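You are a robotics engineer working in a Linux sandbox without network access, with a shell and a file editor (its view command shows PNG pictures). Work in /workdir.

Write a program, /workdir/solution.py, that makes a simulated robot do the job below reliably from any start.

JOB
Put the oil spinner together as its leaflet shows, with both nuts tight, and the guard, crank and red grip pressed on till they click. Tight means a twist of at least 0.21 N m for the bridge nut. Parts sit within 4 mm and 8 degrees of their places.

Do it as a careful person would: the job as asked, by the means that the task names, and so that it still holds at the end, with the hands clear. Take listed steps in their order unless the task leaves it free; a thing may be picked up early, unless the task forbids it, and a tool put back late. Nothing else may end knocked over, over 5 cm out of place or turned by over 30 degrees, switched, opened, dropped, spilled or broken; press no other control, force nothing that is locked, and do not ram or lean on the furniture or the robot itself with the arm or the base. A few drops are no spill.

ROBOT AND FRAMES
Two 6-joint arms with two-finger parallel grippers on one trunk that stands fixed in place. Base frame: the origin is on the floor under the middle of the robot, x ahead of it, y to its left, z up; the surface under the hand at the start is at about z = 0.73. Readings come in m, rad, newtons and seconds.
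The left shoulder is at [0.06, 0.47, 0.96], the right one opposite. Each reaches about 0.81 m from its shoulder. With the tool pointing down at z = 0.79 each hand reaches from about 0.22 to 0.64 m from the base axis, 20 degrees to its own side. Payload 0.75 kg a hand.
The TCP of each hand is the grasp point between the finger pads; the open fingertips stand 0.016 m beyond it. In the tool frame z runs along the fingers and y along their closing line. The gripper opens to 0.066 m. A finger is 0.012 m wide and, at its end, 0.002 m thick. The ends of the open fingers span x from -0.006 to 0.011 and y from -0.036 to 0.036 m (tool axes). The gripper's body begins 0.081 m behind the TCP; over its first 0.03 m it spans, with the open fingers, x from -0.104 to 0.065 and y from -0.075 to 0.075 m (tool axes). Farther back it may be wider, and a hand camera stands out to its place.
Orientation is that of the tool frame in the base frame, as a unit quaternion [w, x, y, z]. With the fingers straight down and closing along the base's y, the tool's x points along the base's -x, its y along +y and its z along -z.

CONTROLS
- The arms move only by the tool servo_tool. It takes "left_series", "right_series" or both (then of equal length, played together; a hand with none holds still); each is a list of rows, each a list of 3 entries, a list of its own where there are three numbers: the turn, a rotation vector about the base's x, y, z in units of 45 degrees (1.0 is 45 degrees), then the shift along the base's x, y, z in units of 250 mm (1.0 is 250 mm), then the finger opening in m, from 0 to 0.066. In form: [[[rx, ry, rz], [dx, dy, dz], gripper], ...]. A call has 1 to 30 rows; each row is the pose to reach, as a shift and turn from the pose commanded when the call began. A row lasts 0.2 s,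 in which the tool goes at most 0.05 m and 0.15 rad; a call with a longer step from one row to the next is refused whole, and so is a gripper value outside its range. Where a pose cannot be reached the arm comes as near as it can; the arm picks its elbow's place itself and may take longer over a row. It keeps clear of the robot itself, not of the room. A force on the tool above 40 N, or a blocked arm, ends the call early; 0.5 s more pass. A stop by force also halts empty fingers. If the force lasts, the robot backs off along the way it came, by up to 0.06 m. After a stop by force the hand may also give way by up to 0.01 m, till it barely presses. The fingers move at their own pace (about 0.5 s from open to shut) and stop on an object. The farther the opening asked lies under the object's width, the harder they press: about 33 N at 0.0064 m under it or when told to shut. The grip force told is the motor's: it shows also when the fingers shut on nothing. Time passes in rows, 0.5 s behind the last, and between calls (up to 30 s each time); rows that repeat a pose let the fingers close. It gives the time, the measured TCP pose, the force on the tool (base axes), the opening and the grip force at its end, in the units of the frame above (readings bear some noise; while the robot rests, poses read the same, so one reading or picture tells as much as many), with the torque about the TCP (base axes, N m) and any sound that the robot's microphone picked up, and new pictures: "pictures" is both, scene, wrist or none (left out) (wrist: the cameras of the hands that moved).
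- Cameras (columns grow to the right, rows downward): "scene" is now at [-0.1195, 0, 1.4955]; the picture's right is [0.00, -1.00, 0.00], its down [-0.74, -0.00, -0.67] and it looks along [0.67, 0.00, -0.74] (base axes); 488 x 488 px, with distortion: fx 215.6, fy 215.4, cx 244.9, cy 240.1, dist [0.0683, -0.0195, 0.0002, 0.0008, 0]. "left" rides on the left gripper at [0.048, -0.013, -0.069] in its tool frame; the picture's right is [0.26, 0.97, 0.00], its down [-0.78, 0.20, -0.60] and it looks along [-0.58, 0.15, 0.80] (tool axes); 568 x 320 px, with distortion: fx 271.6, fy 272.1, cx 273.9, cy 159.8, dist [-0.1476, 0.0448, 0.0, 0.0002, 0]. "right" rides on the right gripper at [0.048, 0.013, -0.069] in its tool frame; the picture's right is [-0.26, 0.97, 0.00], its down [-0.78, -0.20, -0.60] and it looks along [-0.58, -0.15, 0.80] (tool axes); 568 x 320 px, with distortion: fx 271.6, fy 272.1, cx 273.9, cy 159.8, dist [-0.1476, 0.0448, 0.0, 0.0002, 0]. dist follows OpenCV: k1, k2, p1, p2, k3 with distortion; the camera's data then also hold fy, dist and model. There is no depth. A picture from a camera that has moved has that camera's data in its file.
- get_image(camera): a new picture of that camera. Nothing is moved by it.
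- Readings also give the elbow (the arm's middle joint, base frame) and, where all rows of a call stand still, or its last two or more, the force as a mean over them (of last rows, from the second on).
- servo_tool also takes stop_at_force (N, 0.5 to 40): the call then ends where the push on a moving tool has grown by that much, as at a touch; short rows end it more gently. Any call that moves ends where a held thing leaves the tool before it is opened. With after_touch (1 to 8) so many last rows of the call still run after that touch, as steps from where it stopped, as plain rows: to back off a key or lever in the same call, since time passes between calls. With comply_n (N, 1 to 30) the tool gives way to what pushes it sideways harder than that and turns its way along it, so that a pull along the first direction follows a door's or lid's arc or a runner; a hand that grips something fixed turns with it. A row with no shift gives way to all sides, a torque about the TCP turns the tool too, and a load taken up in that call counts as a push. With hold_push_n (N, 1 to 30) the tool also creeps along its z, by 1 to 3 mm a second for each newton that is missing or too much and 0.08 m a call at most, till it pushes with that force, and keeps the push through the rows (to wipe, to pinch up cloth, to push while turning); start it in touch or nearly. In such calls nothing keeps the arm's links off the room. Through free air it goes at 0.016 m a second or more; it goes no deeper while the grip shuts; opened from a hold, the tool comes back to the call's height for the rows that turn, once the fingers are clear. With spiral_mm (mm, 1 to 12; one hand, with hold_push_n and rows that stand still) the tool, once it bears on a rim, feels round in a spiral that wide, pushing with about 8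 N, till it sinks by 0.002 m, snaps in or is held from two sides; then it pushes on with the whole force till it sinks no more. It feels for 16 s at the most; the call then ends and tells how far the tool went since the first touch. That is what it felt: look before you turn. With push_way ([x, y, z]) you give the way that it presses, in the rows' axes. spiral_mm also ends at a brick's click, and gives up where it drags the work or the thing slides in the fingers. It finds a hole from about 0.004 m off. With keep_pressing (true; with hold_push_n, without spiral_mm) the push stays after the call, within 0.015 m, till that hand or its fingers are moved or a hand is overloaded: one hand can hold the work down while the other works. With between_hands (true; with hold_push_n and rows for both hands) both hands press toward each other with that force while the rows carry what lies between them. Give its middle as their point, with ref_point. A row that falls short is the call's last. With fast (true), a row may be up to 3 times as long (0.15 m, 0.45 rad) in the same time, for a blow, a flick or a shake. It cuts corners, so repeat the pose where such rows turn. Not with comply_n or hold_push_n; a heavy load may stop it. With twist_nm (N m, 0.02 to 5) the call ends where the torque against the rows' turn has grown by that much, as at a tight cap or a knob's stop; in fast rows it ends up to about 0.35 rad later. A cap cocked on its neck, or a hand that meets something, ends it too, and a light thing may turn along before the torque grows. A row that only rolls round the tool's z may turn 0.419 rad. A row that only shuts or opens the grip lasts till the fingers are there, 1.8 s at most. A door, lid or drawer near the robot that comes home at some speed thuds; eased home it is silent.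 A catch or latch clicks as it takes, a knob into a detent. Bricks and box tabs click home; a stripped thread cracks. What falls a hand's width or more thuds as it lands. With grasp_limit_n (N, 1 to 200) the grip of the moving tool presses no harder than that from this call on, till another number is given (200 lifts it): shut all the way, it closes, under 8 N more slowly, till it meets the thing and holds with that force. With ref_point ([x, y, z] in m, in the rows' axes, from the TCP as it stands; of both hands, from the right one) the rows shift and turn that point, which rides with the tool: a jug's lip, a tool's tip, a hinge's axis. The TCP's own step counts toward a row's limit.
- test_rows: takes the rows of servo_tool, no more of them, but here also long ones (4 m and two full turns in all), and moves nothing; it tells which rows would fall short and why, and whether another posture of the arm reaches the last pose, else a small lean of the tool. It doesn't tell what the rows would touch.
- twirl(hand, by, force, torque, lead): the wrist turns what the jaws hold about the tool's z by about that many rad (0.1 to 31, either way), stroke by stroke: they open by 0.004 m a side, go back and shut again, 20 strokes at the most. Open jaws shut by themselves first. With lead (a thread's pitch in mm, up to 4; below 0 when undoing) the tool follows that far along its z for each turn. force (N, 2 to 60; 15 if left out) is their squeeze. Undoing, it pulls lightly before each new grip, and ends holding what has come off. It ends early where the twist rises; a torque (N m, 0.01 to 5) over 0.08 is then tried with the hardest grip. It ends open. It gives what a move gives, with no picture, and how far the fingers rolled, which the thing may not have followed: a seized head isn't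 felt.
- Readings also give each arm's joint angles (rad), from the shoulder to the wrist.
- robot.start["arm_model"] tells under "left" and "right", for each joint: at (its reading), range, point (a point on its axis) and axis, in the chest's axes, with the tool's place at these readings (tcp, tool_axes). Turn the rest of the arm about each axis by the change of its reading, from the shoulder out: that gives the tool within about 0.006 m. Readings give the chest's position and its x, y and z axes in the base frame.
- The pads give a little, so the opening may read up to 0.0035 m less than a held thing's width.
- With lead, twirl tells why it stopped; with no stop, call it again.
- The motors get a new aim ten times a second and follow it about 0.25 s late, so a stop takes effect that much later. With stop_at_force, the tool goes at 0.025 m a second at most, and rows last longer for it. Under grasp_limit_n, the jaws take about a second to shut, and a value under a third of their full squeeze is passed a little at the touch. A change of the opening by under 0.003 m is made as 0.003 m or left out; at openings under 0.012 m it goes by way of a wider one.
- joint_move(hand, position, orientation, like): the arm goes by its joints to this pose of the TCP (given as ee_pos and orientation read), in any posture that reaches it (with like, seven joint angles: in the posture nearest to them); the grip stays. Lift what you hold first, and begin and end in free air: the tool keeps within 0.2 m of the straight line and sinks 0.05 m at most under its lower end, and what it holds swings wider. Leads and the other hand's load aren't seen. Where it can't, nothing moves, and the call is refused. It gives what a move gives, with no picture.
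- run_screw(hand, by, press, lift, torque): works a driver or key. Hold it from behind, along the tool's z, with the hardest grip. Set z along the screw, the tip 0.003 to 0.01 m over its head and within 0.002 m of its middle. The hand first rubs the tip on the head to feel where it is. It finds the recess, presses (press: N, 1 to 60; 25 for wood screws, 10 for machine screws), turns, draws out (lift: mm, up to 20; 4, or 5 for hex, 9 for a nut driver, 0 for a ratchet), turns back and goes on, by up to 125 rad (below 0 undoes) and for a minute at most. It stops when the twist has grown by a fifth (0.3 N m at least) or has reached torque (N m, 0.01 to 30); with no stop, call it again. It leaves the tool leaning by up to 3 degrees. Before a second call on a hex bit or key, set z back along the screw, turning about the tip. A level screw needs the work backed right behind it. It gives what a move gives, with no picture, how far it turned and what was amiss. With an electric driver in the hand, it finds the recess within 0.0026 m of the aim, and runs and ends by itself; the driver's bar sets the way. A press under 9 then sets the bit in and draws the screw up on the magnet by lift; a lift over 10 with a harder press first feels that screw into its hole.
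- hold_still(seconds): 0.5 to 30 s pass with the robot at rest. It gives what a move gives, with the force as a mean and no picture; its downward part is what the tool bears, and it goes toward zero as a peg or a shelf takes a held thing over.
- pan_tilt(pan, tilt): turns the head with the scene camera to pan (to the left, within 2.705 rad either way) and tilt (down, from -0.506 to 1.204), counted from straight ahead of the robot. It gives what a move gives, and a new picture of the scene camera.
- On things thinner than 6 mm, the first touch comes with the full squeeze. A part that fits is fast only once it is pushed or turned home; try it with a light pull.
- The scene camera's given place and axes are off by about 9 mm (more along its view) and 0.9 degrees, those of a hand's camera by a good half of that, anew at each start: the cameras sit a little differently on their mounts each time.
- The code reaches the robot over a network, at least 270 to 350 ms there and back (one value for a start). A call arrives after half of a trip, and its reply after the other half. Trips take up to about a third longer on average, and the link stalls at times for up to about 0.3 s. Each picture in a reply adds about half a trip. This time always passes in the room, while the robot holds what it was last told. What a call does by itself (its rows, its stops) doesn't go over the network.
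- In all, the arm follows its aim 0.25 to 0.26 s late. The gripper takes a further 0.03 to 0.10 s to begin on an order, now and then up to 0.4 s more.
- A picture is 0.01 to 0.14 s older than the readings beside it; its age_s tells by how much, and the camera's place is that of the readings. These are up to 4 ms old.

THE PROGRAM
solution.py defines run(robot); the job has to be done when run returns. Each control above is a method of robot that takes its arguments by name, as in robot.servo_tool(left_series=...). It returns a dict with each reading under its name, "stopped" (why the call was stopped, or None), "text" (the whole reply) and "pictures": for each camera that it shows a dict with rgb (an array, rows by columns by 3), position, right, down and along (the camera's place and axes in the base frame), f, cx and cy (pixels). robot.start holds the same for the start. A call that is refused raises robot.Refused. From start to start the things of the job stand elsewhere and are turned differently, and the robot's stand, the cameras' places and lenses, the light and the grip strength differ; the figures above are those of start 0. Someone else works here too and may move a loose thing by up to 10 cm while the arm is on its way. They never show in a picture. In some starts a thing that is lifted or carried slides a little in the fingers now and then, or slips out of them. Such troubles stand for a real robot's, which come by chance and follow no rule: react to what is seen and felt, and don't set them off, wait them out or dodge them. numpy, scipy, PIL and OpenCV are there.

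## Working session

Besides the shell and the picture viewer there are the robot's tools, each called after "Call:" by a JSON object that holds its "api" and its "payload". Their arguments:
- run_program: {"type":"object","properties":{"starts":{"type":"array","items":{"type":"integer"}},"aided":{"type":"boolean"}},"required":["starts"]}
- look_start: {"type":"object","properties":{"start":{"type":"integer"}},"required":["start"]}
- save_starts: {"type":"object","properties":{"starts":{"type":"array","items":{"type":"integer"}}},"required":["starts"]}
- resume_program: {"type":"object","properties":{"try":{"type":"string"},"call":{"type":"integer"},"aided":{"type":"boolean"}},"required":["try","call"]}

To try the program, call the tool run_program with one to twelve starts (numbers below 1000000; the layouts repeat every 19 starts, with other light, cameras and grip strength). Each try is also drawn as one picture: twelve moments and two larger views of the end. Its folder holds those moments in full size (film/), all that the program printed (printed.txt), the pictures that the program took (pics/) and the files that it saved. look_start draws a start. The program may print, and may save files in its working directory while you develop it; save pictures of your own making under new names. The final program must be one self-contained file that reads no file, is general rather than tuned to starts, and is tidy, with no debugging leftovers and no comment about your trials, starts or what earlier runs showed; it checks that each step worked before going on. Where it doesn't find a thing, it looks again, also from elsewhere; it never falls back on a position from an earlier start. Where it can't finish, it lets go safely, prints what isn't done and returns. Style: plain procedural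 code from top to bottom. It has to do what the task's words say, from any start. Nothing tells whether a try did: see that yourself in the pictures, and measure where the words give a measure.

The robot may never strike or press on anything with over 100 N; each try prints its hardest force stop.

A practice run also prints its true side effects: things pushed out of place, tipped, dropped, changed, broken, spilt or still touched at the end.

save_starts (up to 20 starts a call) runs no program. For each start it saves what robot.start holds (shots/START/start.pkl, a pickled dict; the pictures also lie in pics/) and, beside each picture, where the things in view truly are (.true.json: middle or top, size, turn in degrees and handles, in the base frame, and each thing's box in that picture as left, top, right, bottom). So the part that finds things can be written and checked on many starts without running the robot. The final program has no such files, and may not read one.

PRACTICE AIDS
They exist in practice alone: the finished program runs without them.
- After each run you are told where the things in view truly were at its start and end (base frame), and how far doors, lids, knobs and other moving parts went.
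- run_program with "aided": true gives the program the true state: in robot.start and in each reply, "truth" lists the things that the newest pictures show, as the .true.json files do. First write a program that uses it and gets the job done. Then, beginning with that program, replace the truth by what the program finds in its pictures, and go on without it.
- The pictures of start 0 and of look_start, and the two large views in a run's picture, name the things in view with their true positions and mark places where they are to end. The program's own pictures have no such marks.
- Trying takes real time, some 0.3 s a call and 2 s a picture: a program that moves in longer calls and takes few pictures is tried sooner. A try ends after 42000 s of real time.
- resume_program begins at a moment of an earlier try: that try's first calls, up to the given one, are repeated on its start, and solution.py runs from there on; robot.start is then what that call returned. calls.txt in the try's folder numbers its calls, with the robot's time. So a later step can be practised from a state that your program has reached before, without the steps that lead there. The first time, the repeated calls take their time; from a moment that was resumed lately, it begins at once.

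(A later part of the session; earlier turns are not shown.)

```bash
cd /workdir && cat src/h_find.py
```

```text
# ---------------------------------------------------------------- finding things

def spot(name, views, middle, span, count=4):
    """Scores and poses on the table within a span of a place, best first, in which the pictures seem to show a thing."""
    cell, side = 4 * MM, 15
    offsets = (np.indices((side, side)).reshape(2, -1) - side // 2) * cell
    yaws = np.arange(0, 360 / max(KIT[name]['turns'], 1), {'base': 15, 'bridge': 7.5, 'crank': 20}.get(name, 360)) * DEG
    xs, ys = np.arange(0.2, 0.86, side * cell), np.arange(-0.69, 0.72, side * cell)
    scores = np.zeros((min(len(views), 4), len(yaws), len(xs), side, len(ys), side), np.float32)
    colour = COLOURS.index(KIT[name]['model'][0]['colour'])
    eyes = [inverse(camera_pose(view)) for view in views]
    for i, j in np.ndindex(len(xs), len(ys)):
        if (np.abs((xs[i], ys[j]) - middle[:2]) > span).any():
            continue
        probes = [carry(eye, np.c_[offsets.T + (xs[i], ys[j]), np.full(side * side, BOARD + 10 * MM)]) for eye in eyes]
        probes = [points[in_sight(view, points)] for view, points in zip(views, probes)]
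        for rank, k in enumerate(np.argsort([-np.sum(1 / np.linalg.norm(points, axis=1)) for points in probes])[:4]):
            u, v = project(views[k], probes[k]).astype(int).T
            moves = np.r_[eyes[k][:3, :2] @ offsets, np.zeros((3, side * side))]
            for n, yaw in enumerate(yaws if views[k]['colours'][colour, v, u].sum() > 200 or name == 'guard' else ()):
                pose = eyes[k] @ resting(name, (xs[i], ys[j]), about_z(yaw))
                edges = visible_edges([(views[k], KIT[name]['model'], 1)], [pose], 5)[0]
                expected = SIZES[name] * views[k]['focal'][0] / np.linalg.norm(pose[:3, 3])
                scores[rank, n, i, :, j] = (suitability(views[k], edges, moves, 3).reshape(side, side)
                                            / max(edges['weight'].sum(), 0.8 * expected))
    scores = maximum_filter(scores.reshape(len(scores), len(yaws), len(xs) * side, -1), (1, 1, 2, 2))
    scores = np.sort(scores, 0)[-2:].mean(0)
    best = scores.max(0)
    grid = np.moveaxis(np.indices(best.shape), 0, -1) * cell + (xs[0], ys[0]) + offsets[:, 0]
    for other in set(things_on('table')) - {name}:
        taken = cKDTree(carry(pose_of(other), CLOUDS[other])[:, :2])
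        best[taken.query(grid, distance_upper_bound=9 * MM)[0] < np.inf] = 0
    found = []
    while len(found) < count and best.max() > 0.15:
        i, j = np.unravel_index(best.argmax(), best.shape)
        found.append((best[i, j], resting(name, grid[i, j], about_z(yaws[scores[:, i, j].argmax()]))))
        best[np.linalg.norm(grid - grid[i, j], axis=-1) < 25 * MM] = 0
    return found


def ways_to_lie(name, guess):
    """Poses in which a thing may lie near a guess, the likeliest first, each with its scatter in mm and degrees."""
    place, yaw = carry(guess, MIDDLES[name]), bearing_of(guess[:3, 0])
    for turn in range(0, 360, 15 if name == 'pan' else 360):
        yield resting(name, place, about_z(yaw)) @ about_z(turn * DEG), (6, 6, 0.4), (0.3, 0.3, 8)
    if name in SMALL + ('crank',):
        yield resting(name, place, about_z(yaw), TABLE), (6, 6, 0.4), (0.3, 0.3, 8)
    if name == 'crank':
        yield resting(name, place, about_z(yaw)), (6, 6, 3), 10
    for tilt, count in ((180, 1), (35, 6), (80, 8), (140, 6)) if name in SMALL else ():
        for heading in np.arange(count) * 2 * np.pi / count:
            yield resting(name, place, about_z(heading) @ about_y(tilt * DEG), TABLE + 3 * MM), (6, 6, 4), 18


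def recognise(name, views, guess):
    """Fits a thing in each way that it may lie near the guess, keeps the best and returns its score."""
    best = (-1, guess)
    for pose, shift, turn in ways_to_lie(name, guess):
        believe(name, 'table', pose, shift, turn)
        trial = weigh(views, [name])
        if trial['scores'][name] > best[0] + 0.01 * (name in SMALL):
            best = (trial['scores'][name], varied(name, trial['change']))
        if best[0] > 0.8 and name != 'pan':
            break
    lay_down(name, best[1])
    return best[0]


def lay_down(name, pose, shift=2):
    """Notes a thing as lying on the table, and as lying flat if it nearly does."""
    if name == 'bush' and pose[2, 2] < 0:  # it is the same either way up
        pose = nudged(pose, turn=pose[:3, 0] * np.pi, pivot=carry(pose, MIDDLES[name]))
    axis = UP * np.sign(pose[2, 2])
    if abs(pose[2, 2]) > np.cos(8 * DEG):
        pose = nudged(pose, turn=turn_onto(pose[:3, 2], axis), pivot=carry(pose, MIDDLES[name]))
        foot = carry(pose, CLOUDS[name])[:, 2].min() if axis[2] < 0 else pose[2, 3]
        floor = BOARD if foot > (BOARD + TABLE) / 2 else TABLE
        believe(name, 'table', raised(pose, floor - foot), (shift, shift, 0.3), (0.3, 0.3, shift))
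    else:
        believe(name, 'table', pose, shift, 4)


def look_at(hand, target, distance, slope, heading=None):
    travel(hand, plan_viewpoint(hand, np.array(target), distance, slope * DEG, heading), WIDE)
    return hand_view(hand)


def nearer_hand(place):
    return 'left' if place[1] > 0 else 'right'


def fit_mount(hand, views):
    """Finds how the camera sits on the hand from the fingers that it sees."""
    def mount(x):
        return nudged(ARMS[hand]['mount'], x[:3] * 4 * MM, x[3:] * 0.3 * DEG)
    items = [({**view, 'open': view['open'] | True}, fingers(view['arms'][hand]['opening'], 1), 1) for view in views]
    ARMS[hand]['mount'] = mount(fit(items, lambda x: [inverse(mount(x))] * len(views), 6)[0])
    for view in views:
        mask_fingers(view)


def calibrate(hand):
    """Learns an arm's errors from pictures of the base from several sides; returns these pictures."""
    target = carry(pose_of('base'), (-0.025, 0, 0.05))
    heading, side = bearing_of(target - SHOULDER[hand]), np.sign(SHOULDER[hand][1])
    views = [look_at(hand, target, distance, slope, heading + side * aside * DEG) for distance, slope, aside in
             ((0.4, 50, 10), (0.34, 45, 40), (0.34, 70, 30), (0.34, 60, -35), (0.36, 40, -20), (0.45, 30, 5))]
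    fit_mount(hand, views[:4])
    seen = [observe([view], ['base'], 0.5) for view in views]
    seen = [done or observe([view], ['base'], 0.5) for done, view in zip(seen, views)]
    expect(sum(seen) >= 4, f'the {hand} camera does not make out the base')
    return views


def survey(hand, slope):
    """Pictures from above of one hand's half of the table."""
    make_room(hand)
    place, side = pose_of('base')[:3, 3], np.sign(SHOULDER[hand][1])
    return [look_at(hand, place + (x, side * y, 0), 0.33, slope)
            for x, y in ((-0.15, 0.15), (0.03, 0.24), (0.06, 0.43), (-0.12, 0.42))]


def find(name, views, middle, span):
    """Looks closely at the places where the pictures seem to show a part, till it is made out at one of them."""
    THINGS.pop(name, None)
    tried = []
    for _, guess in spot(name, views, middle, span):
        place = carry(guess, MIDDLES[name])
        hand = nearer_hand(place)
        make_room(hand)
        heading, distance = bearing_of(place - SHOULDER[hand]), 0.11 + 1.3 * SIZES[name]
        close = [look_at(hand, place, distance, slope, heading + aside * DEG) for slope, aside in ((65, -25), (45, 25))]
        tried.append((recognise(name, close, guess), THINGS.pop(name)['pose'], close))
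        if tried[-1][0] > (0.7 if tried[:-1] else 0.6):
            break
    score, pose, close = max(tried, key=lambda each: each[0], default=(0, None, None))
    if score > 0.55:
        lay_down(name, pose)
        for view in close:
            observe([view], [name], 0.4)
    return score > 0.55


def search(name, near=None, views=()):
    """Finds a part: in the pictures given or near a place, and failing that in new pictures of the whole table."""
    whole = pose_of('base')[:3, 3] - (0.04, 0, 0), (0.27, 0.58)
    if near is not None:
        hand, place = nearer_hand(near), np.r_[near[:2], BOARD]
        THINGS.pop(name, None)
        make_room(hand)
        heading = bearing_of(place - SHOULDER[hand])
        if find(name, [look_at(hand, place, 0.33, 65, heading + aside * DEG) for aside in (-30, 30)], place, 0.15):
            return
    elif find(name, views, *whole):
        return
    for slope in (75, 50):
        if find(name, [view for hand in HANDS for view in survey(hand, slope)], *whole):
            return
    raise RuntimeError(f'the {name} is not to be seen')


def make_room(hand):
    """Parks the other hand unless it is well on its own side."""
    other = OTHER[hand]
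    if tool_pose(other)[1, 3] * np.sign(SHOULDER[other][1]) < 0.3:
        park(other)


def wake_up(robot):
    """Parks the hands, finds the base, learns the arms' errors and finds the parts."""
    ROOM.update({'robot': robot, 'keep out': [], 'floor': BOARD + 0.13, 'clicks': 0, 'fast': set()})
    for hand in HANDS:
        side = np.sign(SHOULDER[hand][1])
        ahead = unit(np.array([-0.578, side * 0.153, 0.8015]))
        right = unit(np.cross(ahead, UP))
        mount = frame((0.0478, -side * 0.0127, -0.0695), np.stack([right, np.cross(ahead, right), ahead], 1))
        ARMS[hand] = {'errors': np.zeros(22), 'mount': mount, 'grip': WIDE, 'width': np.inf, 'seen at': np.zeros(6),
                      'claims': [], 'at work': None}
        COVARIANCE[SLOTS[hand], SLOTS[hand]] = ARM_SCATTER ** 2
    take_readings(robot.start)
    for hand in HANDS:
        park(hand)
    guesses = spot('base', [scene_view()], np.array([0.5, 0]), (0.25, 0.35))
    expect(guesses, 'the base is not to be seen')
    believe('base', 'table', raised(guesses[0][1], BOARD - guesses[0][1][2, 3]), (20, 20, 0.1), (0.05, 0.05, 6))
    views = []
    for hand in HANDS:
        make_room(hand)
        views += calibrate(hand)
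        ROOM['keep out'] = [SURROUNDINGS + pose_of('base')[:3, 3]]
        views += survey(hand, 65)
    for name in ('lid', 'basket', 'bridge', 'guard', 'pan'):
        search(name, views=views)
    ROOM['floor'] = BOARD
    footprints = np.concatenate([carry(pose_of(name), CLOUDS[name])[:, :2] for name in THINGS])
    ROOM['board'] = cv2.convexHull(footprints.astype(np.float32))
    for name in ('cup', 'bearing', 'bush', 'crank', 'grip') + NUTS:
        search(name, views=views)
```

```bash
cd /workdir && cat src/i_skills.py src/j_run.py
```

```text
# ---------------------------------------------------------------- handling the parts

SLIDE = ((4, 0, 4), (1, 12, 1))     # mm and degrees by which a part may slide in the fingers
PITCH = 1.25                        # mm that a nut sinks in one turn
TIGHT = 0.21                        # N m


def still_held(name):
    hand = THINGS[name]['on']
    return hand in HANDS and abs(ARMS[hand]['opening'] - ARMS[hand]['width'] + 1 * MM) < 4.5 * MM


def height_of(name):
    """In mm over the foot of the spindle."""
    return KIT[name]['seat'][2] + (pose_of(name) - seat_of(name))[2, 3] / MM


def in_seat(name):
    """Whether a part sits in its place, or on the way there if it has yet to be fastened."""
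    off, seat = inverse(seat_of(name)) @ pose_of(name), KIT[name]['seat'][2]
    highest = seat if name in ROOM['fast'] else KIT[name].get('loose', seat)
    return np.hypot(*off[:2, 3]) < 3.5 * MM and off[2, 2] > np.cos(6 * DEG) and seat - 3.5 < height_of(name) < highest + 3


def reach_for(stand):
    """Brings the open fingers round a part, looking at it on the way."""
    name, hand = stand['name'], stand['hand']
    hold, gone = inverse(pose_of(name)) @ stand['tool'], f'the {name} is not where it was'
    make_room(hand)
    heading = bearing_of((stand['tool'] @ ARMS[hand]['mount'])[:3, 2])
    doubt(name, (2, 2, 0), (0, 0, 2))
    expect(observe([look_at(hand, middle_of(name), 0.14 + SIZES[name], 55, heading)], [name], 0.5), gone)
    travel(hand, joints_for(hand, backed_off(pose_of(name) @ hold)), stand['opening'])
    ARMS[hand]['at work'] = stand
    expect(observe([hand_view(hand)], [name], 0.4), gone)
    settle(hand, backed_off(pose_of(name) @ hold), 3 * MM)
    glide(hand, raised(pose_of(name) @ hold, 4 * MM), 14 * MM)
    expect(observe([hand_view(hand)], [name], 0.35), gone)
    settle(hand, pose_of(name) @ hold)
    return hold


def take(stand):
    name, hand = stand['name'], stand['hand']
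    hold = reach_for(stand)
    held = inverse(tool_pose(hand)) @ pose_of(name)
    set_grip(hand, 0, grasp_limit_n=200)
    ARMS[hand]['width'] = stand['width']
    believe(name, hand, frame((0, -carry(held @ hold, PAD)[1], 0)) @ held, (1, 0.5, 1), (1.5, 4, 1.5))
    lift(name)
    expect(seen_in_hand(name), f'the {name} did not come along')


def lift(name):
    """Lifts the held part; with no more than a light pull as long as it is on its guides."""
    hand, rise = THINGS[name]['on'], (KIT[name]['gates'][0] + 8 - height_of(name)) * MM
    if np.hypot(*(pose_of(name) - seat_of(name))[:2, 3]) < 12 * MM:
        left = feed(hand, raised(tool_pose(hand), rise), slack=1 * MM, most=6, way=-1)
        expect(left < 3 * MM, f'the {name} sticks')
    else:
        glide(hand, raised(tool_pose(hand), 30 * MM))


def seen_in_hand(name):
    doubt(name, (0.5, 0, 0.5), (0.3, 1.5, 0.3))
    return still_held(name) and observe([hand_view(THINGS[name]['on'])], [name], 0.35, SLIDE)


def tool_for(stand, target):
    """The tool pose next to the planned one that gives the held part a pose, or one that looks the same."""
    held, turns = THINGS[stand['name']]['pose'], KIT[stand['name']]['turns']
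    part = stand['tool'] @ held
    part = nudged(part, target[:3, 3] - part[:3, 3], turn_onto(part[:3, 2], target[:3, 2]))
    if turns:
        part = part @ about_z(wrapped(turns * bearing_of(part[:3, :3].T @ target[:3, 0])) / turns)
    return part @ inverse(held)


def leave_on_base(name):
    if THINGS[name]['on'] in HANDS:
        believe(name, 'base', inverse(pose_of('base')) @ pose_of(name), 1, 1.5)


def let_go(stand):
    """Opens the hand, leaves the part on the table or the base and backs off."""
    name, hand = stand['name'], stand['hand']
    ease(hand)
    if stand['seat']:
        leave_on_base(name)
    else:
        lay_down(name, pose_of(name))
    set_grip(hand, stand['opening'])
    glide(hand, backed_off(tool_pose(hand)), 22 * MM)
    ARMS[hand]['at work'] = None


def put_down(stand):
    """Carries the held part to a free spot and lowers it till it touches."""
    name, hand = stand['name'], stand['hand']
    travel(hand, joints_for(hand, tool_for(stand, raised(stand['pose'], 20 * MM))))
    if seen_in_hand(name):
        glide(hand, tool_for(stand, raised(stand['pose'], 8 * MM)))
    feed(hand, tool_for(stand, raised(stand['pose'], -1.5 * MM)), slack=3 * MM, most=0)
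    let_go(stand)
    expect(observe([hand_view(hand)], [name], 0.45), f'the {name} did not stay where it was put')


def watch(name):
    """Both cameras tell how a part stands to what is built so far."""
    built = [each for each in things_on('base') if each != name]
    jump = SLIDE if THINGS[name]['on'] in HANDS else (3, 4)
    views = [hand_view(hand) for hand in HANDS if not parked(hand)]
    expect(observe(views, [name, 'base'] + built, 0.35, jump), f'the {name} is not to be seen at the base')


def bring_over(stand):
    """Carries the held part over its seat, and brings the other hand's camera to see it from the side."""
    name, hand = stand['name'], stand['hand']
    gate = KIT[name]['gates'][0]
    make_room(hand)
    travel(hand, joints_for(hand, tool_for(stand, seat_of(name, gate + 14))))
    ARMS[hand]['claims'] = [pose_at(hand, joints) for joints in stand['postures']]
    viewpoint = plan_viewpoint(OTHER[hand], seat_of(name, gate)[:3, 3], 0.15 + 0.7 * SIZES[name], 22 * DEG)
    ARMS[hand]['claims'] = []
    travel(OTHER[hand], viewpoint, WIDE)
    doubt(name, (1, 0, 1), (0.5, 3, 0.5))
    doubt('base', (1, 1, 0), (0, 0, 0.5))
    watch(name)


def slide_on(stand):
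    """Lowers the held part through its gates; where it catches, it is lifted and tried again a little aside."""
    name, hand = stand['name'], stand['hand']
    gates, seat = KIT[name]['gates'], KIT[name]['seat'][2]
    for gate, end in zip(gates, [gate + 4 for gate in gates[1:]] + [seat - 0.5]):
        for count, aside in enumerate(((0, 0), (0, 0), (1.5, 0), (-1.5, 0), (0, 1.5), (0, -1.5))):
            if count or gate == gates[0]:
                glide(hand, tool_for(stand, seat_of(name, gate + 6)))
                settle(hand, tool_for(stand, seat_of(name, gate + 5)), 1.2 * MM, THINGS[name]['pose'][:3, 3])
                watch(name)
            shift, foot = frame(np.r_[aside, 0] * MM), THINGS[name]['pose'][:3, 3]
            if count or gate == gates[0]:
                settle(hand, shift @ tool_for(stand, seat_of(name, gate + 2.5)), 0.6 * MM, foot)
            feed(hand, shift @ tool_for(stand, seat_of(name, end)), foot, 0.3 * MM + np.hypot(*aside) * MM)
            doubt(name, (0.5, 0, 0.5), (0.5, 1.5, 0.5))
            watch(name)
            if in_seat(name) if gate == gates[-1] else height_of(name) < end + 3:
                break
        else:
            raise RuntimeError(f'the {name} does not go on')


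def press_home(hands, point):
    """Pushes down with one hand or two, harder step by step, till there is a click."""
    heard, starts = ROOM['clicks'], {hand: tool_pose(hand) for hand in hands}
    for push in range(6, 36, 4):
        for hand in hands if ROOM['clicks'] == heard else ():
            sunk = miss(hand, starts[hand], point)[0][2]
            steer(hand, raised(starts[hand], sunk - 1.2 * MM), push / len(hands), point)
    return ROOM['clicks'] > heard


def rim_pose(hand):
    """The tool pose, in the base's frame, that lays the fingers' edges on the hand's own side of the guard's rim."""
    top, side = inverse(pose_of('base')) @ raised(seat_of('guard'), 66 * MM), np.sign(SHOULDER[hand][1])
    options = [((azimuth - 110) / 15 + (60 - lean) / 10 + abs(swing) / 20,
                top @ about_z(side * azimuth * DEG) @ frame((66.4 * MM, 0, 0), UP * (180 + swing) * DEG)
                @ about_y((180 - lean) * DEG) @ frame(-FINGER_EDGE))
               for azimuth in (110, 116, 122) for lean in range(40, 66, 5) for swing in range(-30, 31, 10)]
    model, cloud = fingers(14 * MM) + HAND_BODY, obstacles(None, 'guard')

    def tightness(tool):
        tips, body = hand_gaps(hand, joints_for(hand, pose_of('base') @ tool), model, cloud, BOARD)
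        return 9 * ramp(tips, 4 * MM, 0) + 9 * ramp(body, 14 * MM, 0)

    return cheapest([(cost + strain(joints_for(hand, pose_of('base') @ tool)), tool) for cost, tool in options],
                    tightness)[1]


def press_guard():
    """Clicks the guard onto the pan with both hands, since a push on one side only tips it."""
    tools = {hand: rim_pose(hand) for hand in HANDS}
    for hand in HANDS:
        travel(hand, joints_for(hand, raised(pose_of('base') @ tools[hand], 15 * MM)), 14 * MM)
    watch('guard')
    for hand in HANDS:
        settle(hand, raised(pose_of('base') @ tools[hand], 6 * MM), 1.2 * MM)
        feed(hand, raised(pose_of('base') @ tools[hand], -3 * MM), FINGER_EDGE, 1 * MM, 0)
    clicked = press_home(HANDS, FINGER_EDGE)
    for hand in HANDS:
        steer(hand, tool_pose(hand), 5, FINGER_EDGE)
    for hand in HANDS:
        ease(hand)
    for hand in HANDS:
        glide(hand, backed_off(tool_pose(hand)))
    return clicked


def plan_swing(stand):
    """The tool's poses in the nut's frame, in the way that tightens it, as far round as arm and room allow."""
    name, hand, seat = stand['name'], stand['hand'], seat_of(stand['name'])
    hold = inverse(stand['pose']) @ stand['tool']
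    model, cloud, swing = fingers(stand['opening']) + HAND_BODY, obstacles(hand, name), [hold]
    for way in (1, -1):
        for angle in np.arange(7.5, 150, 7.5):
            tool = about_z(way * angle * DEG) @ hold
            joints = joints_for(hand, seat @ tool)
            if angle > 30 and (strain(joints) > 1.8 or hand_gaps(hand, joints, model, cloud, BOARD)[1] < 12 * MM):
                break
            swing.insert(0 if way > 0 else len(swing), tool)
    return np.array(swing)


def twist_on(hand):
    return ARMS[hand]['torque'][2]


def screw_down(stand):
    """Turns a nut down stroke by stroke. The grip is so light that it slips on the tight nut and spares the thread."""
    name, hand, seat = stand['name'], stand['hand'], KIT[stand['name']]['seat'][2]
    ease(hand)
    leave_on_base(name)
    make_room(hand)
    swing, idling, squeeze, turned, stiff = plan_swing(stand), [], 19, 0, False
    for stroke in range(70):
        poses = list(seat_of(name, max(height_of(name), seat)) @ swing)
        first = np.argmin(np.linalg.norm(poses[:-1] - tool_pose(hand), axis=(1, 2))) + 1
        if stiff:
            set_grip(hand, 0, grasp_limit_n=squeeze)
            for angle in range(5, 46, 4):
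                follow(hand, [nudged(poses[0], turn=-UP * angle * DEG, pivot=seat_of(name)[:3, 3])], 1)
                if twist_on(hand) - np.median(idling) > 1.5 * TIGHT:
                    return True
            squeeze, first = squeeze + 5, 7
        follow(hand, poses[first:], 2, opening=0, grasp_limit_n=squeeze)
        idling.append(twist_on(hand))
        turns = len(poses[first:]) * 7.5 / 360
        turned += turns
        THINGS[name]['pose'] = raised(THINGS[name]['pose'], -np.clip(height_of(name) - seat, 0, PITCH * turns) * MM)
        follow(hand, poses[-2::-1], opening=stand['opening'])
        if stroke % 3 == 0:
            doubt(name, (0.2, 0.2, 1), 0.3)
            doubt('base', (1, 1, 0), (0, 0, 0.5))
            expect(observe([hand_view(hand)], [name, 'base', 'bridge', 'lid']), f'the {name} has left its stud')
        settle(hand, seat_of(name, max(height_of(name), seat)) @ swing[0], 1.8 * MM)
        stiff = height_of(name) < seat + 2.5 and (idling[-1] - np.median(idling) > TIGHT / 2 or turned > 7)
        expect(squeeze < 45 and (turned < 9 or stiff), f'the {name} does not come tight')
    return False


def fasten(stand):
    """Screws a nut down, or presses the crank or the grip home, with the fingers that are round it."""
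    name, hand = stand['name'], stand['hand']
    if name in ('crank', 'grip') and ARMS[hand]['grip']:
        set_grip(hand, 0, grasp_limit_n=200)
    if screw_down(stand) if name in NUTS else name in ('crank', 'grip') and press_home([hand], PAD):
        ROOM['fast'].add(name)


def put_on(stand):
    name, heard = stand['name'], ROOM['clicks']
    bring_over(stand)
    slide_on(stand)
    if ROOM['clicks'] > heard and name not in NUTS:
        ROOM['fast'].add(name)
    else:
        fasten(stand)
    let_go(stand)
    watch(name)


def fasten_again(name):
    """For a part that sits loose in its place with no hand on it."""
    if name != 'guard':
        stand = plan_hold(name)
        reach_for(stand)
        fasten(stand)
        let_go(stand)
    elif press_guard():
        ROOM['fast'].add(name)
    watch(name)


def inspect(names):
    """Looks from both sides at parts that should be on the base; tells whether the first is there."""
    views = [look_at(hand, middle_of(names[0]), 0.2 + SIZES[names[0]], 45) for hand in HANDS]
    doubt('base', (2, 2, 0), (0, 0, 1))
    return observe(views, names + ['base'], 0.55, (3, 5))


def free_hands():
    for hand, arm in ARMS.items():
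        if arm['at work']:
            set_grip(hand, arm['at work']['opening'])
            arm['at work'] = None
            glide(hand, backed_off(tool_pose(hand)))


def recover(name):
    """After a mishap, puts the part down if it is still held, or else gets the hand clear and finds the part again."""
    if name in THINGS and still_held(name):
        hand = THINGS[name]['on']
        lift(name)
        put_down(plan_set_down(name, hand, ARMS[hand]['at work']['row']))
        return
    near = middle_of(name) if name in THINGS else None
    THINGS.pop(name, None)
    free_hands()
    if near is not None and np.hypot(*(near - seat_of(name)[:3, 3])[:2]) < 40 * MM:
        believe(name, 'base', inverse(pose_of('base')) @ seat_of(name, KIT[name].get('loose')), (1, 1, 3), 2)
        if inspect([name]):
            return
    ROOM['fast'].discard(name)
    search(name, near)


def install(name, to_seat=True):
    """Works on a part till it is seen in its place and is fast there (or, if not to_seat, stands upright)."""
    mishap = None
    for _ in range(14):
        try:
            if mishap:
                recover(name)
                mishap = None
            elif not to_seat and pose_of(name)[2, 2] > 0.99:
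                return
            elif not in_seat(name):
                start, goal = plan_move(name, to_seat)
                take(start)
                (put_on if goal['seat'] else put_down)(goal)
            elif name in FASTENED and name not in ROOM['fast']:
                fasten_again(name)
            else:
                return
        except RuntimeError as error:
            mishap = str(error)
            print(f'{name}: {mishap}; looking again')
    raise RuntimeError(mishap or f'the {name} does not go home')


# ---------------------------------------------------------------- the job

def leave_off():
    """Puts down what is still held, and takes both hands away."""
    for hand in HANDS:
        try:
            if holding(hand):
                recover(holding(hand))
            free_hands()
            park(hand)
        except RuntimeError as error:
            print(f'while leaving off: {error}')


def run(robot):
    done = []
    try:
        wake_up(robot)
        install('grip', to_seat=False)  # lying on its side, it could roll off the table
        for name in PARTS:
            install(name)
            done.append(name)
        expect(inspect(['bridge'] + [name for name in PARTS if name != 'bridge']), 'the spinner is not to be seen')
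        done = [name for name in done if in_seat(name)]
    except RuntimeError as error:
        print(f'giving up: {error}')
    leave_off()
    missing = [name for name in PARTS if name not in done]
    print('not done: ' + ', '.join(missing) if missing else 'the spinner is put together')
```

```bash
cd /workdir && ls dev runs | head -120; cat dev/hooks.py dev/j_full.py dev/mk.sh dev/l.sh dev/lg.sh dev/tr.sh; df -h /workdir | tail -1; nproc; free -g | head -2
```

```text
dev:
an6.py
cal_base.py
cal_hand.py
cal_parts.py
crop.py
dry.py
dv.py
ed.py
exp1.py
exp2.py
exp3.py
exp4.py
exp5.py
exp6.py
exp7.py
exp8.py
hooks.py
j_a.py
j_b.py
j_c.py
j_find.py
j_full.py
j_noise.py
l.sh
lag.py
lg.sh
lib0.py
load.py
mk.sh
mont.py
old
p_band.py
rd.py
refine.py
rp.py
show.py
t_obs.py
t_plan.py
t_spot.py
tr.sh
truth.py
up.py
zoom.py

runs:
002_start1
003_start0
004_start0
005_start0
006_start0
006_start21
007_start21
008_start2
009_start2
010_start2
010_start8
011_start2
012_start2
013_start0
014_start0
015_start0
016_start0
017_start0
018_start0
019_start0
020_start0
021_start0
022_start0
023_start0
024_start0
025_start0
026_start0
027_start12
027_start13
027_start18
027_start3
027_start4
027_start5
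027_start7
027_start8
028_start38
028_start40
028_start42
028_start43
028_start45
028_start49
028_start50
028_start53


# ================================================================ dev hooks
import pickle, time, os, traceback, copy
np.set_printoptions(precision=1, suppress=True, linewidth=220)
_stream = open('dev.pkl', 'wb')
class Stream(list):
    def __init__(s, kind): s.kind = kind
    def append(s, record):
        pickle.dump((s.kind, record), _stream); _stream.flush()
        if s: s[-1] = None
        list.append(s, record)
DEV = {**{k: Stream(k) for k in ('calls', 'views', 'obs', 'marks')}, 'truth': {}, 'n': 0, 't0': time.time(), 'tag': '', 'log': open('log.txt', 'w')}

def note(*a):
    print(f"[{DEV['n']}]", *a, file=DEV['log'], flush=True)

class Spy:
    def __init__(s, robot): s.r = robot; s.start = robot.start; s.Refused = robot.Refused
    def __getattr__(s, k):
        def call(**kw):
            r = getattr(s.r, k)(**kw); DEV['n'] += 1
            if r.get('truth'):
                DEV['things'] = r['truth']['things'] if isinstance(r['truth'], dict) else r['truth']
                for t in DEV['things']:
                    if t['name'] in TRUE_NAMES and t['name'] != 'bridge nut':
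                        n = TRUE_NAMES[t['name']]; old = DEV['truth'].get(n); DEV['truth'][n] = t
                        if old and THINGS.get(n, {}).get('on') not in HANDS and np.linalg.norm(np.subtract(old['centre'], t['centre'])) > 0.0035: note('MOVED', n, old['centre'], t['centre'], 'tilt', t['tilt'])
            odd = {a: b for a, b in r.items() if not a.startswith(('left_', 'right_')) and 'allow a turn' not in a and a not in ('text', 't', 'pictures', 'truth', 'taken', 'chest position', 'chest axes', 'head pan, tilt', 'stops so far') and b}
            if odd: note('ODD', str(odd)[:170]); trace('ODD', str(odd)[:100])
            DEV['calls'].append(dict(n=DEV['n'], k=k, tag=[f.name for f in traceback.extract_stack()[-7:-1]], r={a: b for a, b in r.items() if a not in ('pictures', 'text')}, aim={h: ARMS[h].get('aim') for h in ARMS}))
            return r
        return call

def pack(view):
    if 'id' not in view:
        view['id'] = len(DEV['views'])
        DEV['views'].append({**{k: view[k] for k in ('focal', 'centre', 'dist', 'hand', 'arms', 'pose', 'id') if k in view}, 'n': DEV['n'], 'things': DEV.get('things'),
                             'png': cv2.imencode('.png', view['image'].astype(np.uint8))[1]})
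    return view['id']

def snapshot():
    return dict(copy.deepcopy(dict(arms=ARMS, things=THINGS, cov=COVARIANCE)), room={k: copy.copy(v) for k, v in ROOM.items() if k not in ('robot', 'survey')})

def versus(name):
    if name not in THINGS: return ''
    m = middle_of(name); t = DEV['truth'].get(name)
    if name in NUTS: t = min([t for t in DEV.get('things', []) if t['name'] == 'bridge nut'], key=lambda t: np.linalg.norm(t['centre'] - m), default=None)
    p = pose_of(name); s = f"{name}@{THINGS[name]['on']} {m * 1000} tilt {np.arccos(np.clip(p[2, 2], -1, 1)) / DEG:.1f}"
    if KIT[name]['turns']: s += f" yaw {bearing_of(p[:3, 0]) / DEG:.1f}"
    if t: s += f" | err {(m - t['centre']) * 1000} T{t['tilt']} Y{wrapped((t['yaw'] + 90) * DEG) / DEG:.0f}"
    return s

def hook(f):
    g = globals()[f.__name__[2:]]
    globals()[f.__name__[2:]] = lambda *a, **k: f(g, *a, **k)

@hook
def h_hand_view(g, hand):
    v = g(hand); pack(v); return v
@hook
def h_scene_view(g):
    v = g(); pack(v); return v
@hook
def h_weigh(g, *a, **k):
    DEV['trial'] = g(*a, **k); return DEV['trial']
@hook
def h_observe(g, views, names, *a, **k):
    before = snapshot(); t = time.time(); ok = g(views, names, *a, **k); tr = DEV['trial']
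    DEV['obs'].append(dict(f='observe', views=[pack(v) for v in views], names=list(names), a=a, k=k, before=before, after=snapshot(), change=tr['change'], ok=ok))
    note(f"obs{len(DEV['obs']) - 1}", ''.join(v['hand'][0] for v in views), 'ok' if ok else 'FAIL', ' '.join(f'{n}:{s:.2f}' for n, s in tr['scores'].items()), f"x2={tr['surprise']:.0f} {time.time() - t:.1f}s", versus(names[0]))
    return ok
@hook
def h_recognise(g, name, views, guess):
    before = snapshot(); t = time.time(); s = g(name, views, guess)
    DEV['obs'].append(dict(f='recognise', views=[pack(v) for v in views], names=[name], guess=guess, before=before, after=snapshot(), ok=True))
    note(f"obs{len(DEV['obs']) - 1} recognise {s:.2f} {time.time() - t:.1f}s", versus(name)); return s
@hook
def h_spot(g, name, views, *a):
    before = snapshot(); t = time.time(); r = g(name, views, *a)
    DEV['obs'].append(dict(f='spot', a=a, views=[pack(v) for v in views], names=[name], before=before, after=before, ok=True))
    note(f"obs{len(DEV['obs']) - 1} spot {name} {time.time() - t:.1f}s", *[f'{s:.2f}{carry(p, MIDDLES[name])[:2] * 1000}' for s, p in r]); return r

_print = print
def print(*a, **k):
    if 'file' not in k: note('PRINT', *a)
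    _print(*a, **k)
class Enough(Exception): pass
def dev_run(robot, job):
    try:
        job(Spy(robot))
    except Exception:
        print(traceback.format_exc()[-300:]); note(traceback.format_exc())
    finally:
        import resource
        note(f"real {time.time() - DEV['t0']:.0f}s from {time.strftime('%X', time.gmtime(DEV['t0']))} cpu {time.process_time():.0f}s mem {resource.getrusage(0).ru_maxrss // 1000}")

def short(v): return '[' + ' '.join(f'{x:.1f}' for x in v) + ']'
def trace(*a): print(f"[{DEV['n']}]", *a, file=DEV.setdefault('trace', open('trace.txt', 'a')), flush=True)
@hook
def h_steer(g, hand, pose, *a, **k):
    before = tool_pose(hand); g(hand, pose, *a, **k); arm = ARMS[hand]
    n = holding(hand); pt = THINGS[n]['pose'][:3, 3] if n else PAD
    m, t = miss(hand, pose, pt)
    trace(hand[0], traceback.extract_stack()[-3].name, 'want', short((carry(pose, pt) - carry(before, pt)) * 1000), 'miss', short(m * 1000), f'{t / DEG:.1f}d z={(carry(tool_pose(hand), pt)[2] - BOARD) * 1000:.1f}', 'F', short(arm['force']), f'push {a[0]} ' + tru(n or 'guard') if a and a[0] else '')
def traced(fname):
    g = globals()[fname]
    def f(hand, *a, **k):
        before = tool_pose(hand); r = g(hand, *a, **k); arm = ARMS[hand]
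        trace(hand[0], fname.upper(), 'moved', short(miss(hand, before, PAD)[0] * 1000), f"open {arm['opening'] * 1000:.1f}", 'F', short(arm['force']), 'T', np.round(arm['torque'] * 100), 'lag', np.round((arm['aim'] - arm['joints'] - sag(hand, arm['joints'])) * 1000).astype(int))
        return r
    globals()[fname] = f
for fname in ('ease', 'set_grip'): traced(fname)
@hook
def h_plan_move(g, name, *a):
    t = time.time(); r = g(name, *a)
    if r:
        txt = ''
        for st in r[:2]:
            tool = st['tool']
            txt += f" | strain {strain(st['postures']).max():.1f} az {bearing_of(tool[:3, 2] - tool[:3, 0]) / DEG:.0f} slant {np.arccos(min(1, -tool[2, 2])) / DEG:.0f} at {short(st['pose'][:3, 3] * 1000)}"
        note('PLAN', name, r[0]['hand'], 'seat' if r[1]['seat'] else 'spot', txt, f'{time.time() - t:.1f}s')
    return r
def logged(fname):
    g = globals()[fname]
    def f(*a, **k):
        DEV.setdefault('marks', []).append(dict(n=DEV['n'], f=fname, args=copy.deepcopy([{x: y for x, y in v.items() if x != 'cloud'} if isinstance(v, dict) else v for v in a]), state=snapshot()))
        who = a[0]['name'] if a and isinstance(a[0], dict) else a[0] if a else ''
        note(f"mark{len(DEV['marks']) - 1} >>", fname, who); trace('>>', fname, who)
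        r = g(*a, **k)
        if np.ndim(r) == 0 and r is not None and r is not True and r is not np.True_: note('<<', fname, r if not isinstance(r, float) else f'{r * 1000:.1f}')
        return r
    globals()[fname] = f
for fname in ('install', 'take', 'put_down', 'bring_over', 'slide_on', 'let_go', 'put_on', 'press_home', 'screw_down', 'press_guard', 'inspect', 'recover'):
    if fname in globals(): logged(fname)

@hook
def h_twist_on(g, hand):
    r = g(hand); arm = ARMS[hand]; t = [x for x in DEV.get('things', []) if x['name'] == 'bridge nut']
    t = min(t, key=lambda x: np.linalg.norm(x['centre'] - tool_pose(hand)[:3, 3])) if t else {}
    trace(f"TWIST {r:.2f} open {arm['opening'] * 1000:.1f} T {np.round(arm['torque'] * 100)} roll {arm['torque'] @ tool_pose(hand)[:3, 2] * 100:.0f} nut {t.get('centre')} {t.get('yaw')} " + tru('base'))
    return r
def resume_state(robot, blob):
    import base64, zlib
    m = pickle.loads(zlib.decompress(base64.b64decode(blob))); s = m['state']
    ARMS.update(s['arms']); THINGS.update(s['things']); COVARIANCE[:] = s['cov']; ROOM.update(s['room']); ROOM['robot'] = robot
    ROOM.setdefault('fast', set()); [(a.setdefault('at work', None), a.setdefault('width', np.inf)) for a in ARMS.values()]
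    for a in ARMS.values(): a['aim'] = a['aim'] - a.pop('bias', 0)
    old = {h: ARMS[h]['joints'] for h in HANDS}; take_readings(robot.start); DEV['n'] = m['n']
    for name in PARTS: GRASPS[name] = list_grasps(name)
    note('resumed; joints differ by', [np.round((ARMS[h]['joints'] - old[h]) * 1000) for h in HANDS])
    return m['args']

def tru(*names):
    return ' '.join(f"{n}{[int(round(v * 1000)) for v in DEV['truth'][n]['centre']]}T{DEV['truth'][n]['tilt']}" for n in names if n in DEV['truth'])
def end_mark():
    DEV.setdefault('marks', []).append(dict(n=DEV['n'], f='end', args=[], state=snapshot())); note(f"mark{len(DEV['marks']) - 1} end")

_run = run
def run(robot):
    dev_run(robot, _run)
#!/bin/bash
# mk.sh JOB [RUN MARK]: builds the dev solution; with RUN MARK embeds that state as BLOB for resume_program
cd /workdir && cat src/*.py dev/truth.py dev/hooks.py dev/$1.py > solution.py
if [ -n "$2" ]; then python - $2 $3 <<'P' >> solution.py
import sys,glob,pickle,base64,zlib
a,_,b=sys.argv[1].partition('_'); d=glob.glob(f'/workdir/runs/{int(a):03d}_start{b or "*"}')[0]
sys.path.insert(0,'/workdir/dev'); from rd import read_run
m=read_run(sys.argv[1])['marks'][int(sys.argv[2])]
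for x in m['args']:
    if isinstance(x,dict) and 'joints' in x: x['joints']=None; x['cost']=None
print('BLOB =',repr(base64.b64encode(zlib.compress(pickle.dumps(m)))))
print(d,'call',m['n'],m['f'],file=sys.stderr)
P
fi
python -m py_compile solution.py && rm -rf __pycache__
#!/bin/bash
# l.sh RUN from to : shortest log
/workdir/dev/lg.sh "$@" | grep -v "mark.*\(put_on\|bring\|take\)" | sed -E 's/ x2=[0-9]+//; s/( (cup|pan|bush|basket|guard|lid|bridge|base|right nut|left nut|bearing|crank):[0-9.]+)( (cup|pan|bush|basket|guard|lid|bridge|base|right nut|left nut|bearing|crank):[0-9.]+)+/\1/; s/strain/s/g' | cut -c1-150
#!/bin/bash
# lg.sh RUN [from] : short log
d=$(ls -d /workdir/runs/$(printf %03d ${1%%_*})_start$([[ $1 == *_* ]] && echo ${1##*_} || echo '*') | head -1)
awk -v f=${2:-0} -v t=${3:-99999} '/^\[/{n=substr($1,2)+0; if(n>=f && n<=t) print}' $d/log.txt | grep -v "ODD .'stops so far'" | sed -E 's/ [0-9.]+s / /; s/\[ +/[/g; s/  +/ /g; s/(ok [a-z ]+:[0-9.]+)( [a-z ]+:0\.[6-9][0-9])+/\1/' | cut -c1-190
#!/bin/bash
d=$(ls -d /workdir/runs/$(printf %03d ${1%%_*})_start$([[ $1 == *_* ]] && echo ${1##*_} || echo '*') | head -1)
awk -v f=${2:-0} -v t=${3:-99999} '/^\[/{n=substr($1,2)+0; if(n>=f && n<=t) print}' $d/trace.txt | grep -v "ODD .'stops so far'" | sed -E 's/\[ +/[/g; s/  +/ /g' | cut -c1-150
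/dev/vda        252G  3.8G   78G   5% /
2
               total        used        free      shared  buff/cache   available
Mem:               3           0           2           0           1           3
```

```bash
cd /workdir && grep -n "install bearing" runs/028_start42/log.txt runs/028_start43/log.txt; n=$(grep "install bearing" runs/028_start42/log.txt | head -1 | sed -E 's/^\[([0-9]+)\].*/\1/'); dev/l.sh 28_42 $n $((n+130)) | head -40; dev/tr.sh 28_42 $((n+25)) $((n+75))
```

```text
runs/028_start42/log.txt:699:[1128] mark86 >> install bearing
runs/028_start43/log.txt:346:[1013] mark87 >> install bearing
[1128] obs214 l ok left nut:0.76 left nut@base [475.4 59.2 909.3] tilt 0.7 | err [-2.6 2
[1128] mark86 >> install bearing
[1128] PLAN bearing left seat | s 0.0 az -30 slant 40 at [381.2 317.8 737.9] | s 0.5 az 95 slant 40 at [481.8 -28.4 888.5] 0.2s
[1130] obs215 l ok bearing:0.80 bearing@table [382. 317.7 748.3] tilt 0.1 | err [-4. 1.7 0.3] T0 Y153
[1133] obs216 l ok bearing:0.42 bearing@table [382. 317.3 748.3] tilt 0.1 | err [-4. 1.3 0.3] T0 Y153
[1137] obs217 l ok bearing:0.50 bearing@table [382.1 317.3 748.3] tilt 0.1 | err [-3.9 1.3 0.3] T0 Y153
[1142] obs218 l ok bearing:0.65 bearing@left [380.7 318.5 776.1] tilt 2.0 | err [-4.3 2.5 -1.9] T0 Y153
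[1147] obs219 lr ok bearing:0.74 bearing@left [479.9 -28.5 952.2] tilt 0.1 | err [-4.1 1.5 -0
[1147] mark90 >> slide_on bearing
[1150] obs220 lr ok bearing:0.77 bearing@left [481.8 -28.8 945.2] tilt 0.4 | err [-4.2 2.2 -0
[1165] obs221 lr ok bearing:0.78 bearing@left [481. -28.5 931.8] tilt 0.3 | err [-4. 1.5 -1.2
[1166] MOVED basket [0.485, -0.03, 0.869] [0.485, -0.03, 0.876] tilt 1
[1172] obs222 lr ok bearing:0.72 bearing@left [481.4 -28.2 940.3] tilt 0.3 | err [-3
[1177] MOVED basket [0.485, -0.03, 0.874] [0.485, -0.03, 0.869] tilt 1
[1183] obs223 lr ok bearing:0.78 bearing@left [481. -29.3 932.4] tilt 0.1 | err [-4. 1.7 -0.6
[1184] MOVED basket [0.485, -0.031, 0.869] [0.484, -0.03, 0.875] tilt 0
[1188] obs224 lr ok bearing:0.74 bearing@left [481.1 -28. 941. ] tilt 0.4 | err [-3.
[1194] MOVED basket [0.486, -0.03, 0.877] [0.485, -0.03, 0.873] tilt 1
[1201] obs225 lr ok bearing:0.75 bearing@left [480.6 -28.6 932.8] tilt 0.3 | err [-3.4 1.4 -0
[1202] MOVED basket [0.484, -0.03, 0.869] [0.485, -0.031, 0.878] tilt 0
[1204] obs226 lr ok bearing:0.75 bearing@left [481.6 -28.3 942. ] tilt 0.6 | err [-3
[1213] obs227 lr ok bearing:0.78 bearing@left [480. -27.3 932.6] tilt 0.2 | err [-4. 1.7 -0.4
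[1214] MOVED basket [0.484, -0.03, 0.869] [0.485, -0.03, 0.878] tilt 1
[1218] obs228 lr ok bearing:0.71 bearing@left [480.4 -28.1 942.7] tilt 0.2 | err [-3
[1224] MOVED basket [0.485, -0.03, 0.875] [0.485, -0.03, 0.871] tilt 1
[1231] obs229 lr ok bearing:0.76 bearing@left [481.7 -29.3 932.5] tilt 0.9 | err [-3.3 1.7 -0
[1232] MOVED basket [0.485, -0.031, 0.869] [0.485, -0.03, 0.879] tilt 1
[1232] MOVED lid [0.485, -0.031, 0.874] [0.484, -0.03, 0.878] tilt 0
[1236] obs230 lr ok bearing:0.73 bearing@left [481.9 -28.5 942.6] tilt 0.0 | err [-4
[1249] obs231 lr ok bearing:0.76 bearing@left [482.5 -30.3 933.1] tilt 0.2 | err [-3.5 1.7 -0
[1249] PRINT bearing: the bearing does not go on; looking again
[1249] mark91 >> recover bearing
[1253] PRINT bearing: the bearing sticks; looking again
[1253] mark92 >> recover bearing
[1254] MOVED basket [0.486, -0.031, 0.873] [0.486, -0.031, 0.879] tilt 2
[1254] MOVED lid [0.485, -0.03, 0.874] [0.485, -0.03, 0.878] tilt 1
[1257] mark93 >> put_down bearing
[1153] l settle want [0.7 -0.8 2.8] miss [0.1 0.8 -2.8] 0.3d z=189.4 F [1.3 0.4 -4.3] 
[1154] l settle want [-0.1 -0.8 2.8] miss [0.2 0.8 -2.7] 0.3d z=189.5 F [7.6 -5.6 -1.5] 
[1155] l settle want [-0.2 -0.8 2.7] miss [0.2 0.8 -2.7] 0.3d z=189.5 F [8.2 -7.2 -2.5] 
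[1156] l settle want [-0.2 -0.8 2.7] miss [0.2 0.8 -2.7] 0.3d z=189.5 F [3.0 -3.4 -3.5] 
[1157] l settle want [-0.2 -0.8 2.7] miss [-0.4 0.5 -0.8] 0.2d z=191.4 F [8.1 -6.3 -2.5] 
[1158] l feed want [0.2 -0.3 -3.0] miss [0.7 0.2 -1.0] 0.2d z=187.4 F [6.0 -5.8 -0.7] 
[1159] l feed want [-0.3 -0.2 -4.0] miss [-0.0 -1.5 1.8] 0.6d z=185.2 F [8.4 -6.2 4.3] 
[1160] l feed want [-0.2 1.0 -5.0] miss [0.2 -1.0 5.0] 0.6d z=185.2 F [1.7 0.1 4.1] 
[1161] l feed want [-0.2 1.0 -2.0] miss [-0.2 -0.7 1.9] 0.4d z=185.1 F [-6.1 5.0 3.1] push 3 bearing[485, -31, 934]T2
[1162] l feed want [0.1 0.7 -2.0] miss [-0.3 0.3 1.7] 0.2d z=184.8 F [-3.7 3.1 5.3] push 6 bearing[485, -30, 934]T2
[1163] l feed want [0.0 -0.0 -2.0] miss [0.0 -0.5 0.4] 0.4d z=183.2 F [7.7 -7.0 14.0] push 9 bearing[485, -30, 933]T2
[1166] l glide want [0.4 0.1 12.2] miss [-1.4 1.9 -5.1] 0.8d z=190.5 F [1.8 -2.1 -6.8] 
[1167] l settle want [1.4 -1.9 4.1] miss [-0.3 0.7 -2.7] 0.4d z=191.9 F [2.6 -1.4 -5.9] 
[1168] l settle want [0.3 -0.7 2.7] miss [-0.2 1.0 -3.0] 0.4d z=191.7 F [2.7 -2.0 -6.6] 
[1169] l settle want [0.2 -1.0 3.0] miss [-0.3 0.9 -3.2] 0.5d z=191.5 F [2.8 -2.7 -6.3] 
[1170] l settle want [0.3 -0.9 3.2] miss [-0.0 0.3 -2.7] 0.3d z=192.0 F [7.6 -8.3 -5.2] 
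[1173] l feed want [0.0 -0.1 -3.0] miss [-0.2 0.8 0.4] 0.2d z=189.3 F [13.6 -12.8 -2.4] 
[1174] l feed want [0.2 -0.8 -4.0] miss [0.6 -0.6 4.7] 0.7d z=190.0 F [1.7 -1.0 -2.2] 
[1175] l feed want [-0.3 0.2 -2.0] miss [-0.6 0.9 0.3] 0.4d z=188.3 F [-5.6 5.5 -3.3] push 3 bearing[485, -30, 937]T2
[1176] l feed want [0.2 -0.5 -3.0] miss [0.2 1.0 3.4] 0.4d z=188.7 F [-4.2 3.2 -3.3] 
[1177] l feed want [-0.1 -1.0 -2.0] miss [-1.1 1.1 -2.3] 0.6d z=184.4 F [-11.0 9.8 -4.4] push 3 bearing[485, -29, 933]T2
[1178] l feed want [0.9 -1.2 -3.0] miss [0.7 -0.5 2.8] 0.3d z=184.2 F [5.5 -3.9 0.6] 
[1179] l feed want [-0.2 0.1 -2.0] miss [-0.7 -0.3 1.7] 0.6d z=183.9 F [-7.8 6.5 -1.4] push 3 bearing[485, -31, 933]T2
[1180] l feed want [0.2 0.2 -2.0] miss [-0.2 -0.3 1.9] 0.3d z=183.8 F [1.7 -1.4 6.0] push 6 bearing[485, -31, 933]T1
[1181] l feed want [0.2 0.2 -2.0] miss [-0.3 -0.7 1.9] 0.4d z=183.7 F [6.0 -3.9 9.8] push 9 bearing[485, -31, 933]T1
[1184] l glide want [0.5 0.9 11.7] miss [-0.7 0.1 -5.3] 0.7d z=190.4 F [0.9 -2.4 -8.3] 
[1185] l settle want [0.7 -0.1 4.3] miss [-0.3 -0.1 -3.5] 0.4d z=191.2 F [14.1 -12.0 -3.6] 
[1186] l settle want [0.3 0.1 3.5] miss [-0.4 0.5 -2.0] 0.3d z=192.7 F [12.9 -11.9 -4.5] 
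[1189] l settle want [2.0 -0.4 -0.5] miss [-0.0 -1.2 0.3] 0.5d z=192.5 F [7.4 -6.9 -2.2] 
[1190] l settle want [0.0 1.2 -0.3] miss [-0.9 -0.0 -0.6] 0.2d z=191.5 F [-3.4 3.3 -6.2] 
[1191] l settle want [0.9 0.0 0.6] miss [-1.1 0.7 0.2] 0.3d z=192.3 F [-4.6 5.3 -5.9] 
[1192] l settle want [1.1 -0.7 -0.2] miss [0.5 -0.4 0.9] 0.2d z=193.0 F [1.4 -1.5 -2.4] 
[1193] l feed want [0.0 0.0 -3.0] miss [-0.9 0.3 2.1] 0.2d z=192.2 F [-8.1 7.0 -5.8] 
[1194] l feed want [0.0 0.0 -2.0] miss [-0.7 1.0 -1.2] 0.4d z=189.0 F [-0.5 0.6 -2.5] push 3 bearing[486, -29, 938]T2
[1195] l feed want [0.0 0.0 -3.0] miss [0.5 -0.4 0.2] 0.1d z=186.2 F [14.5 -12.1 -2.2] 
[1196] l feed want [0.0 0.0 -4.0] miss [0.0 -0.3 2.9] 0.3d z=185.1 F [3.7 -2.8 -0.8] 
[1197] l feed want [0.0 0.0 -2.0] miss [0.1 0.3 1.6] 0.3d z=184.7 F [-2.0 2.6 -1.3] push 3 bearing[486, -30, 934]T2
[1198] l feed want [0.0 -0.0 -2.0] miss [-1.0 -0.7 1.7] 0.5d z=184.4 F [7.0 -6.4 6.1] push 6 bearing[485, -31, 933]T1
[1199] l feed want [0.0 -0.0 -2.0] miss [-1.0 0.2 1.7] 0.3d z=184.0 F [1.8 -0.9 8.3] push 9 bearing[484, -30, 933]T1
[1202] l glide want [0.8 0.2 11.3] miss [0.2 -0.1 -1.8] 0.5d z=193.8 F [0.5 -1.1 -8.2] 
```

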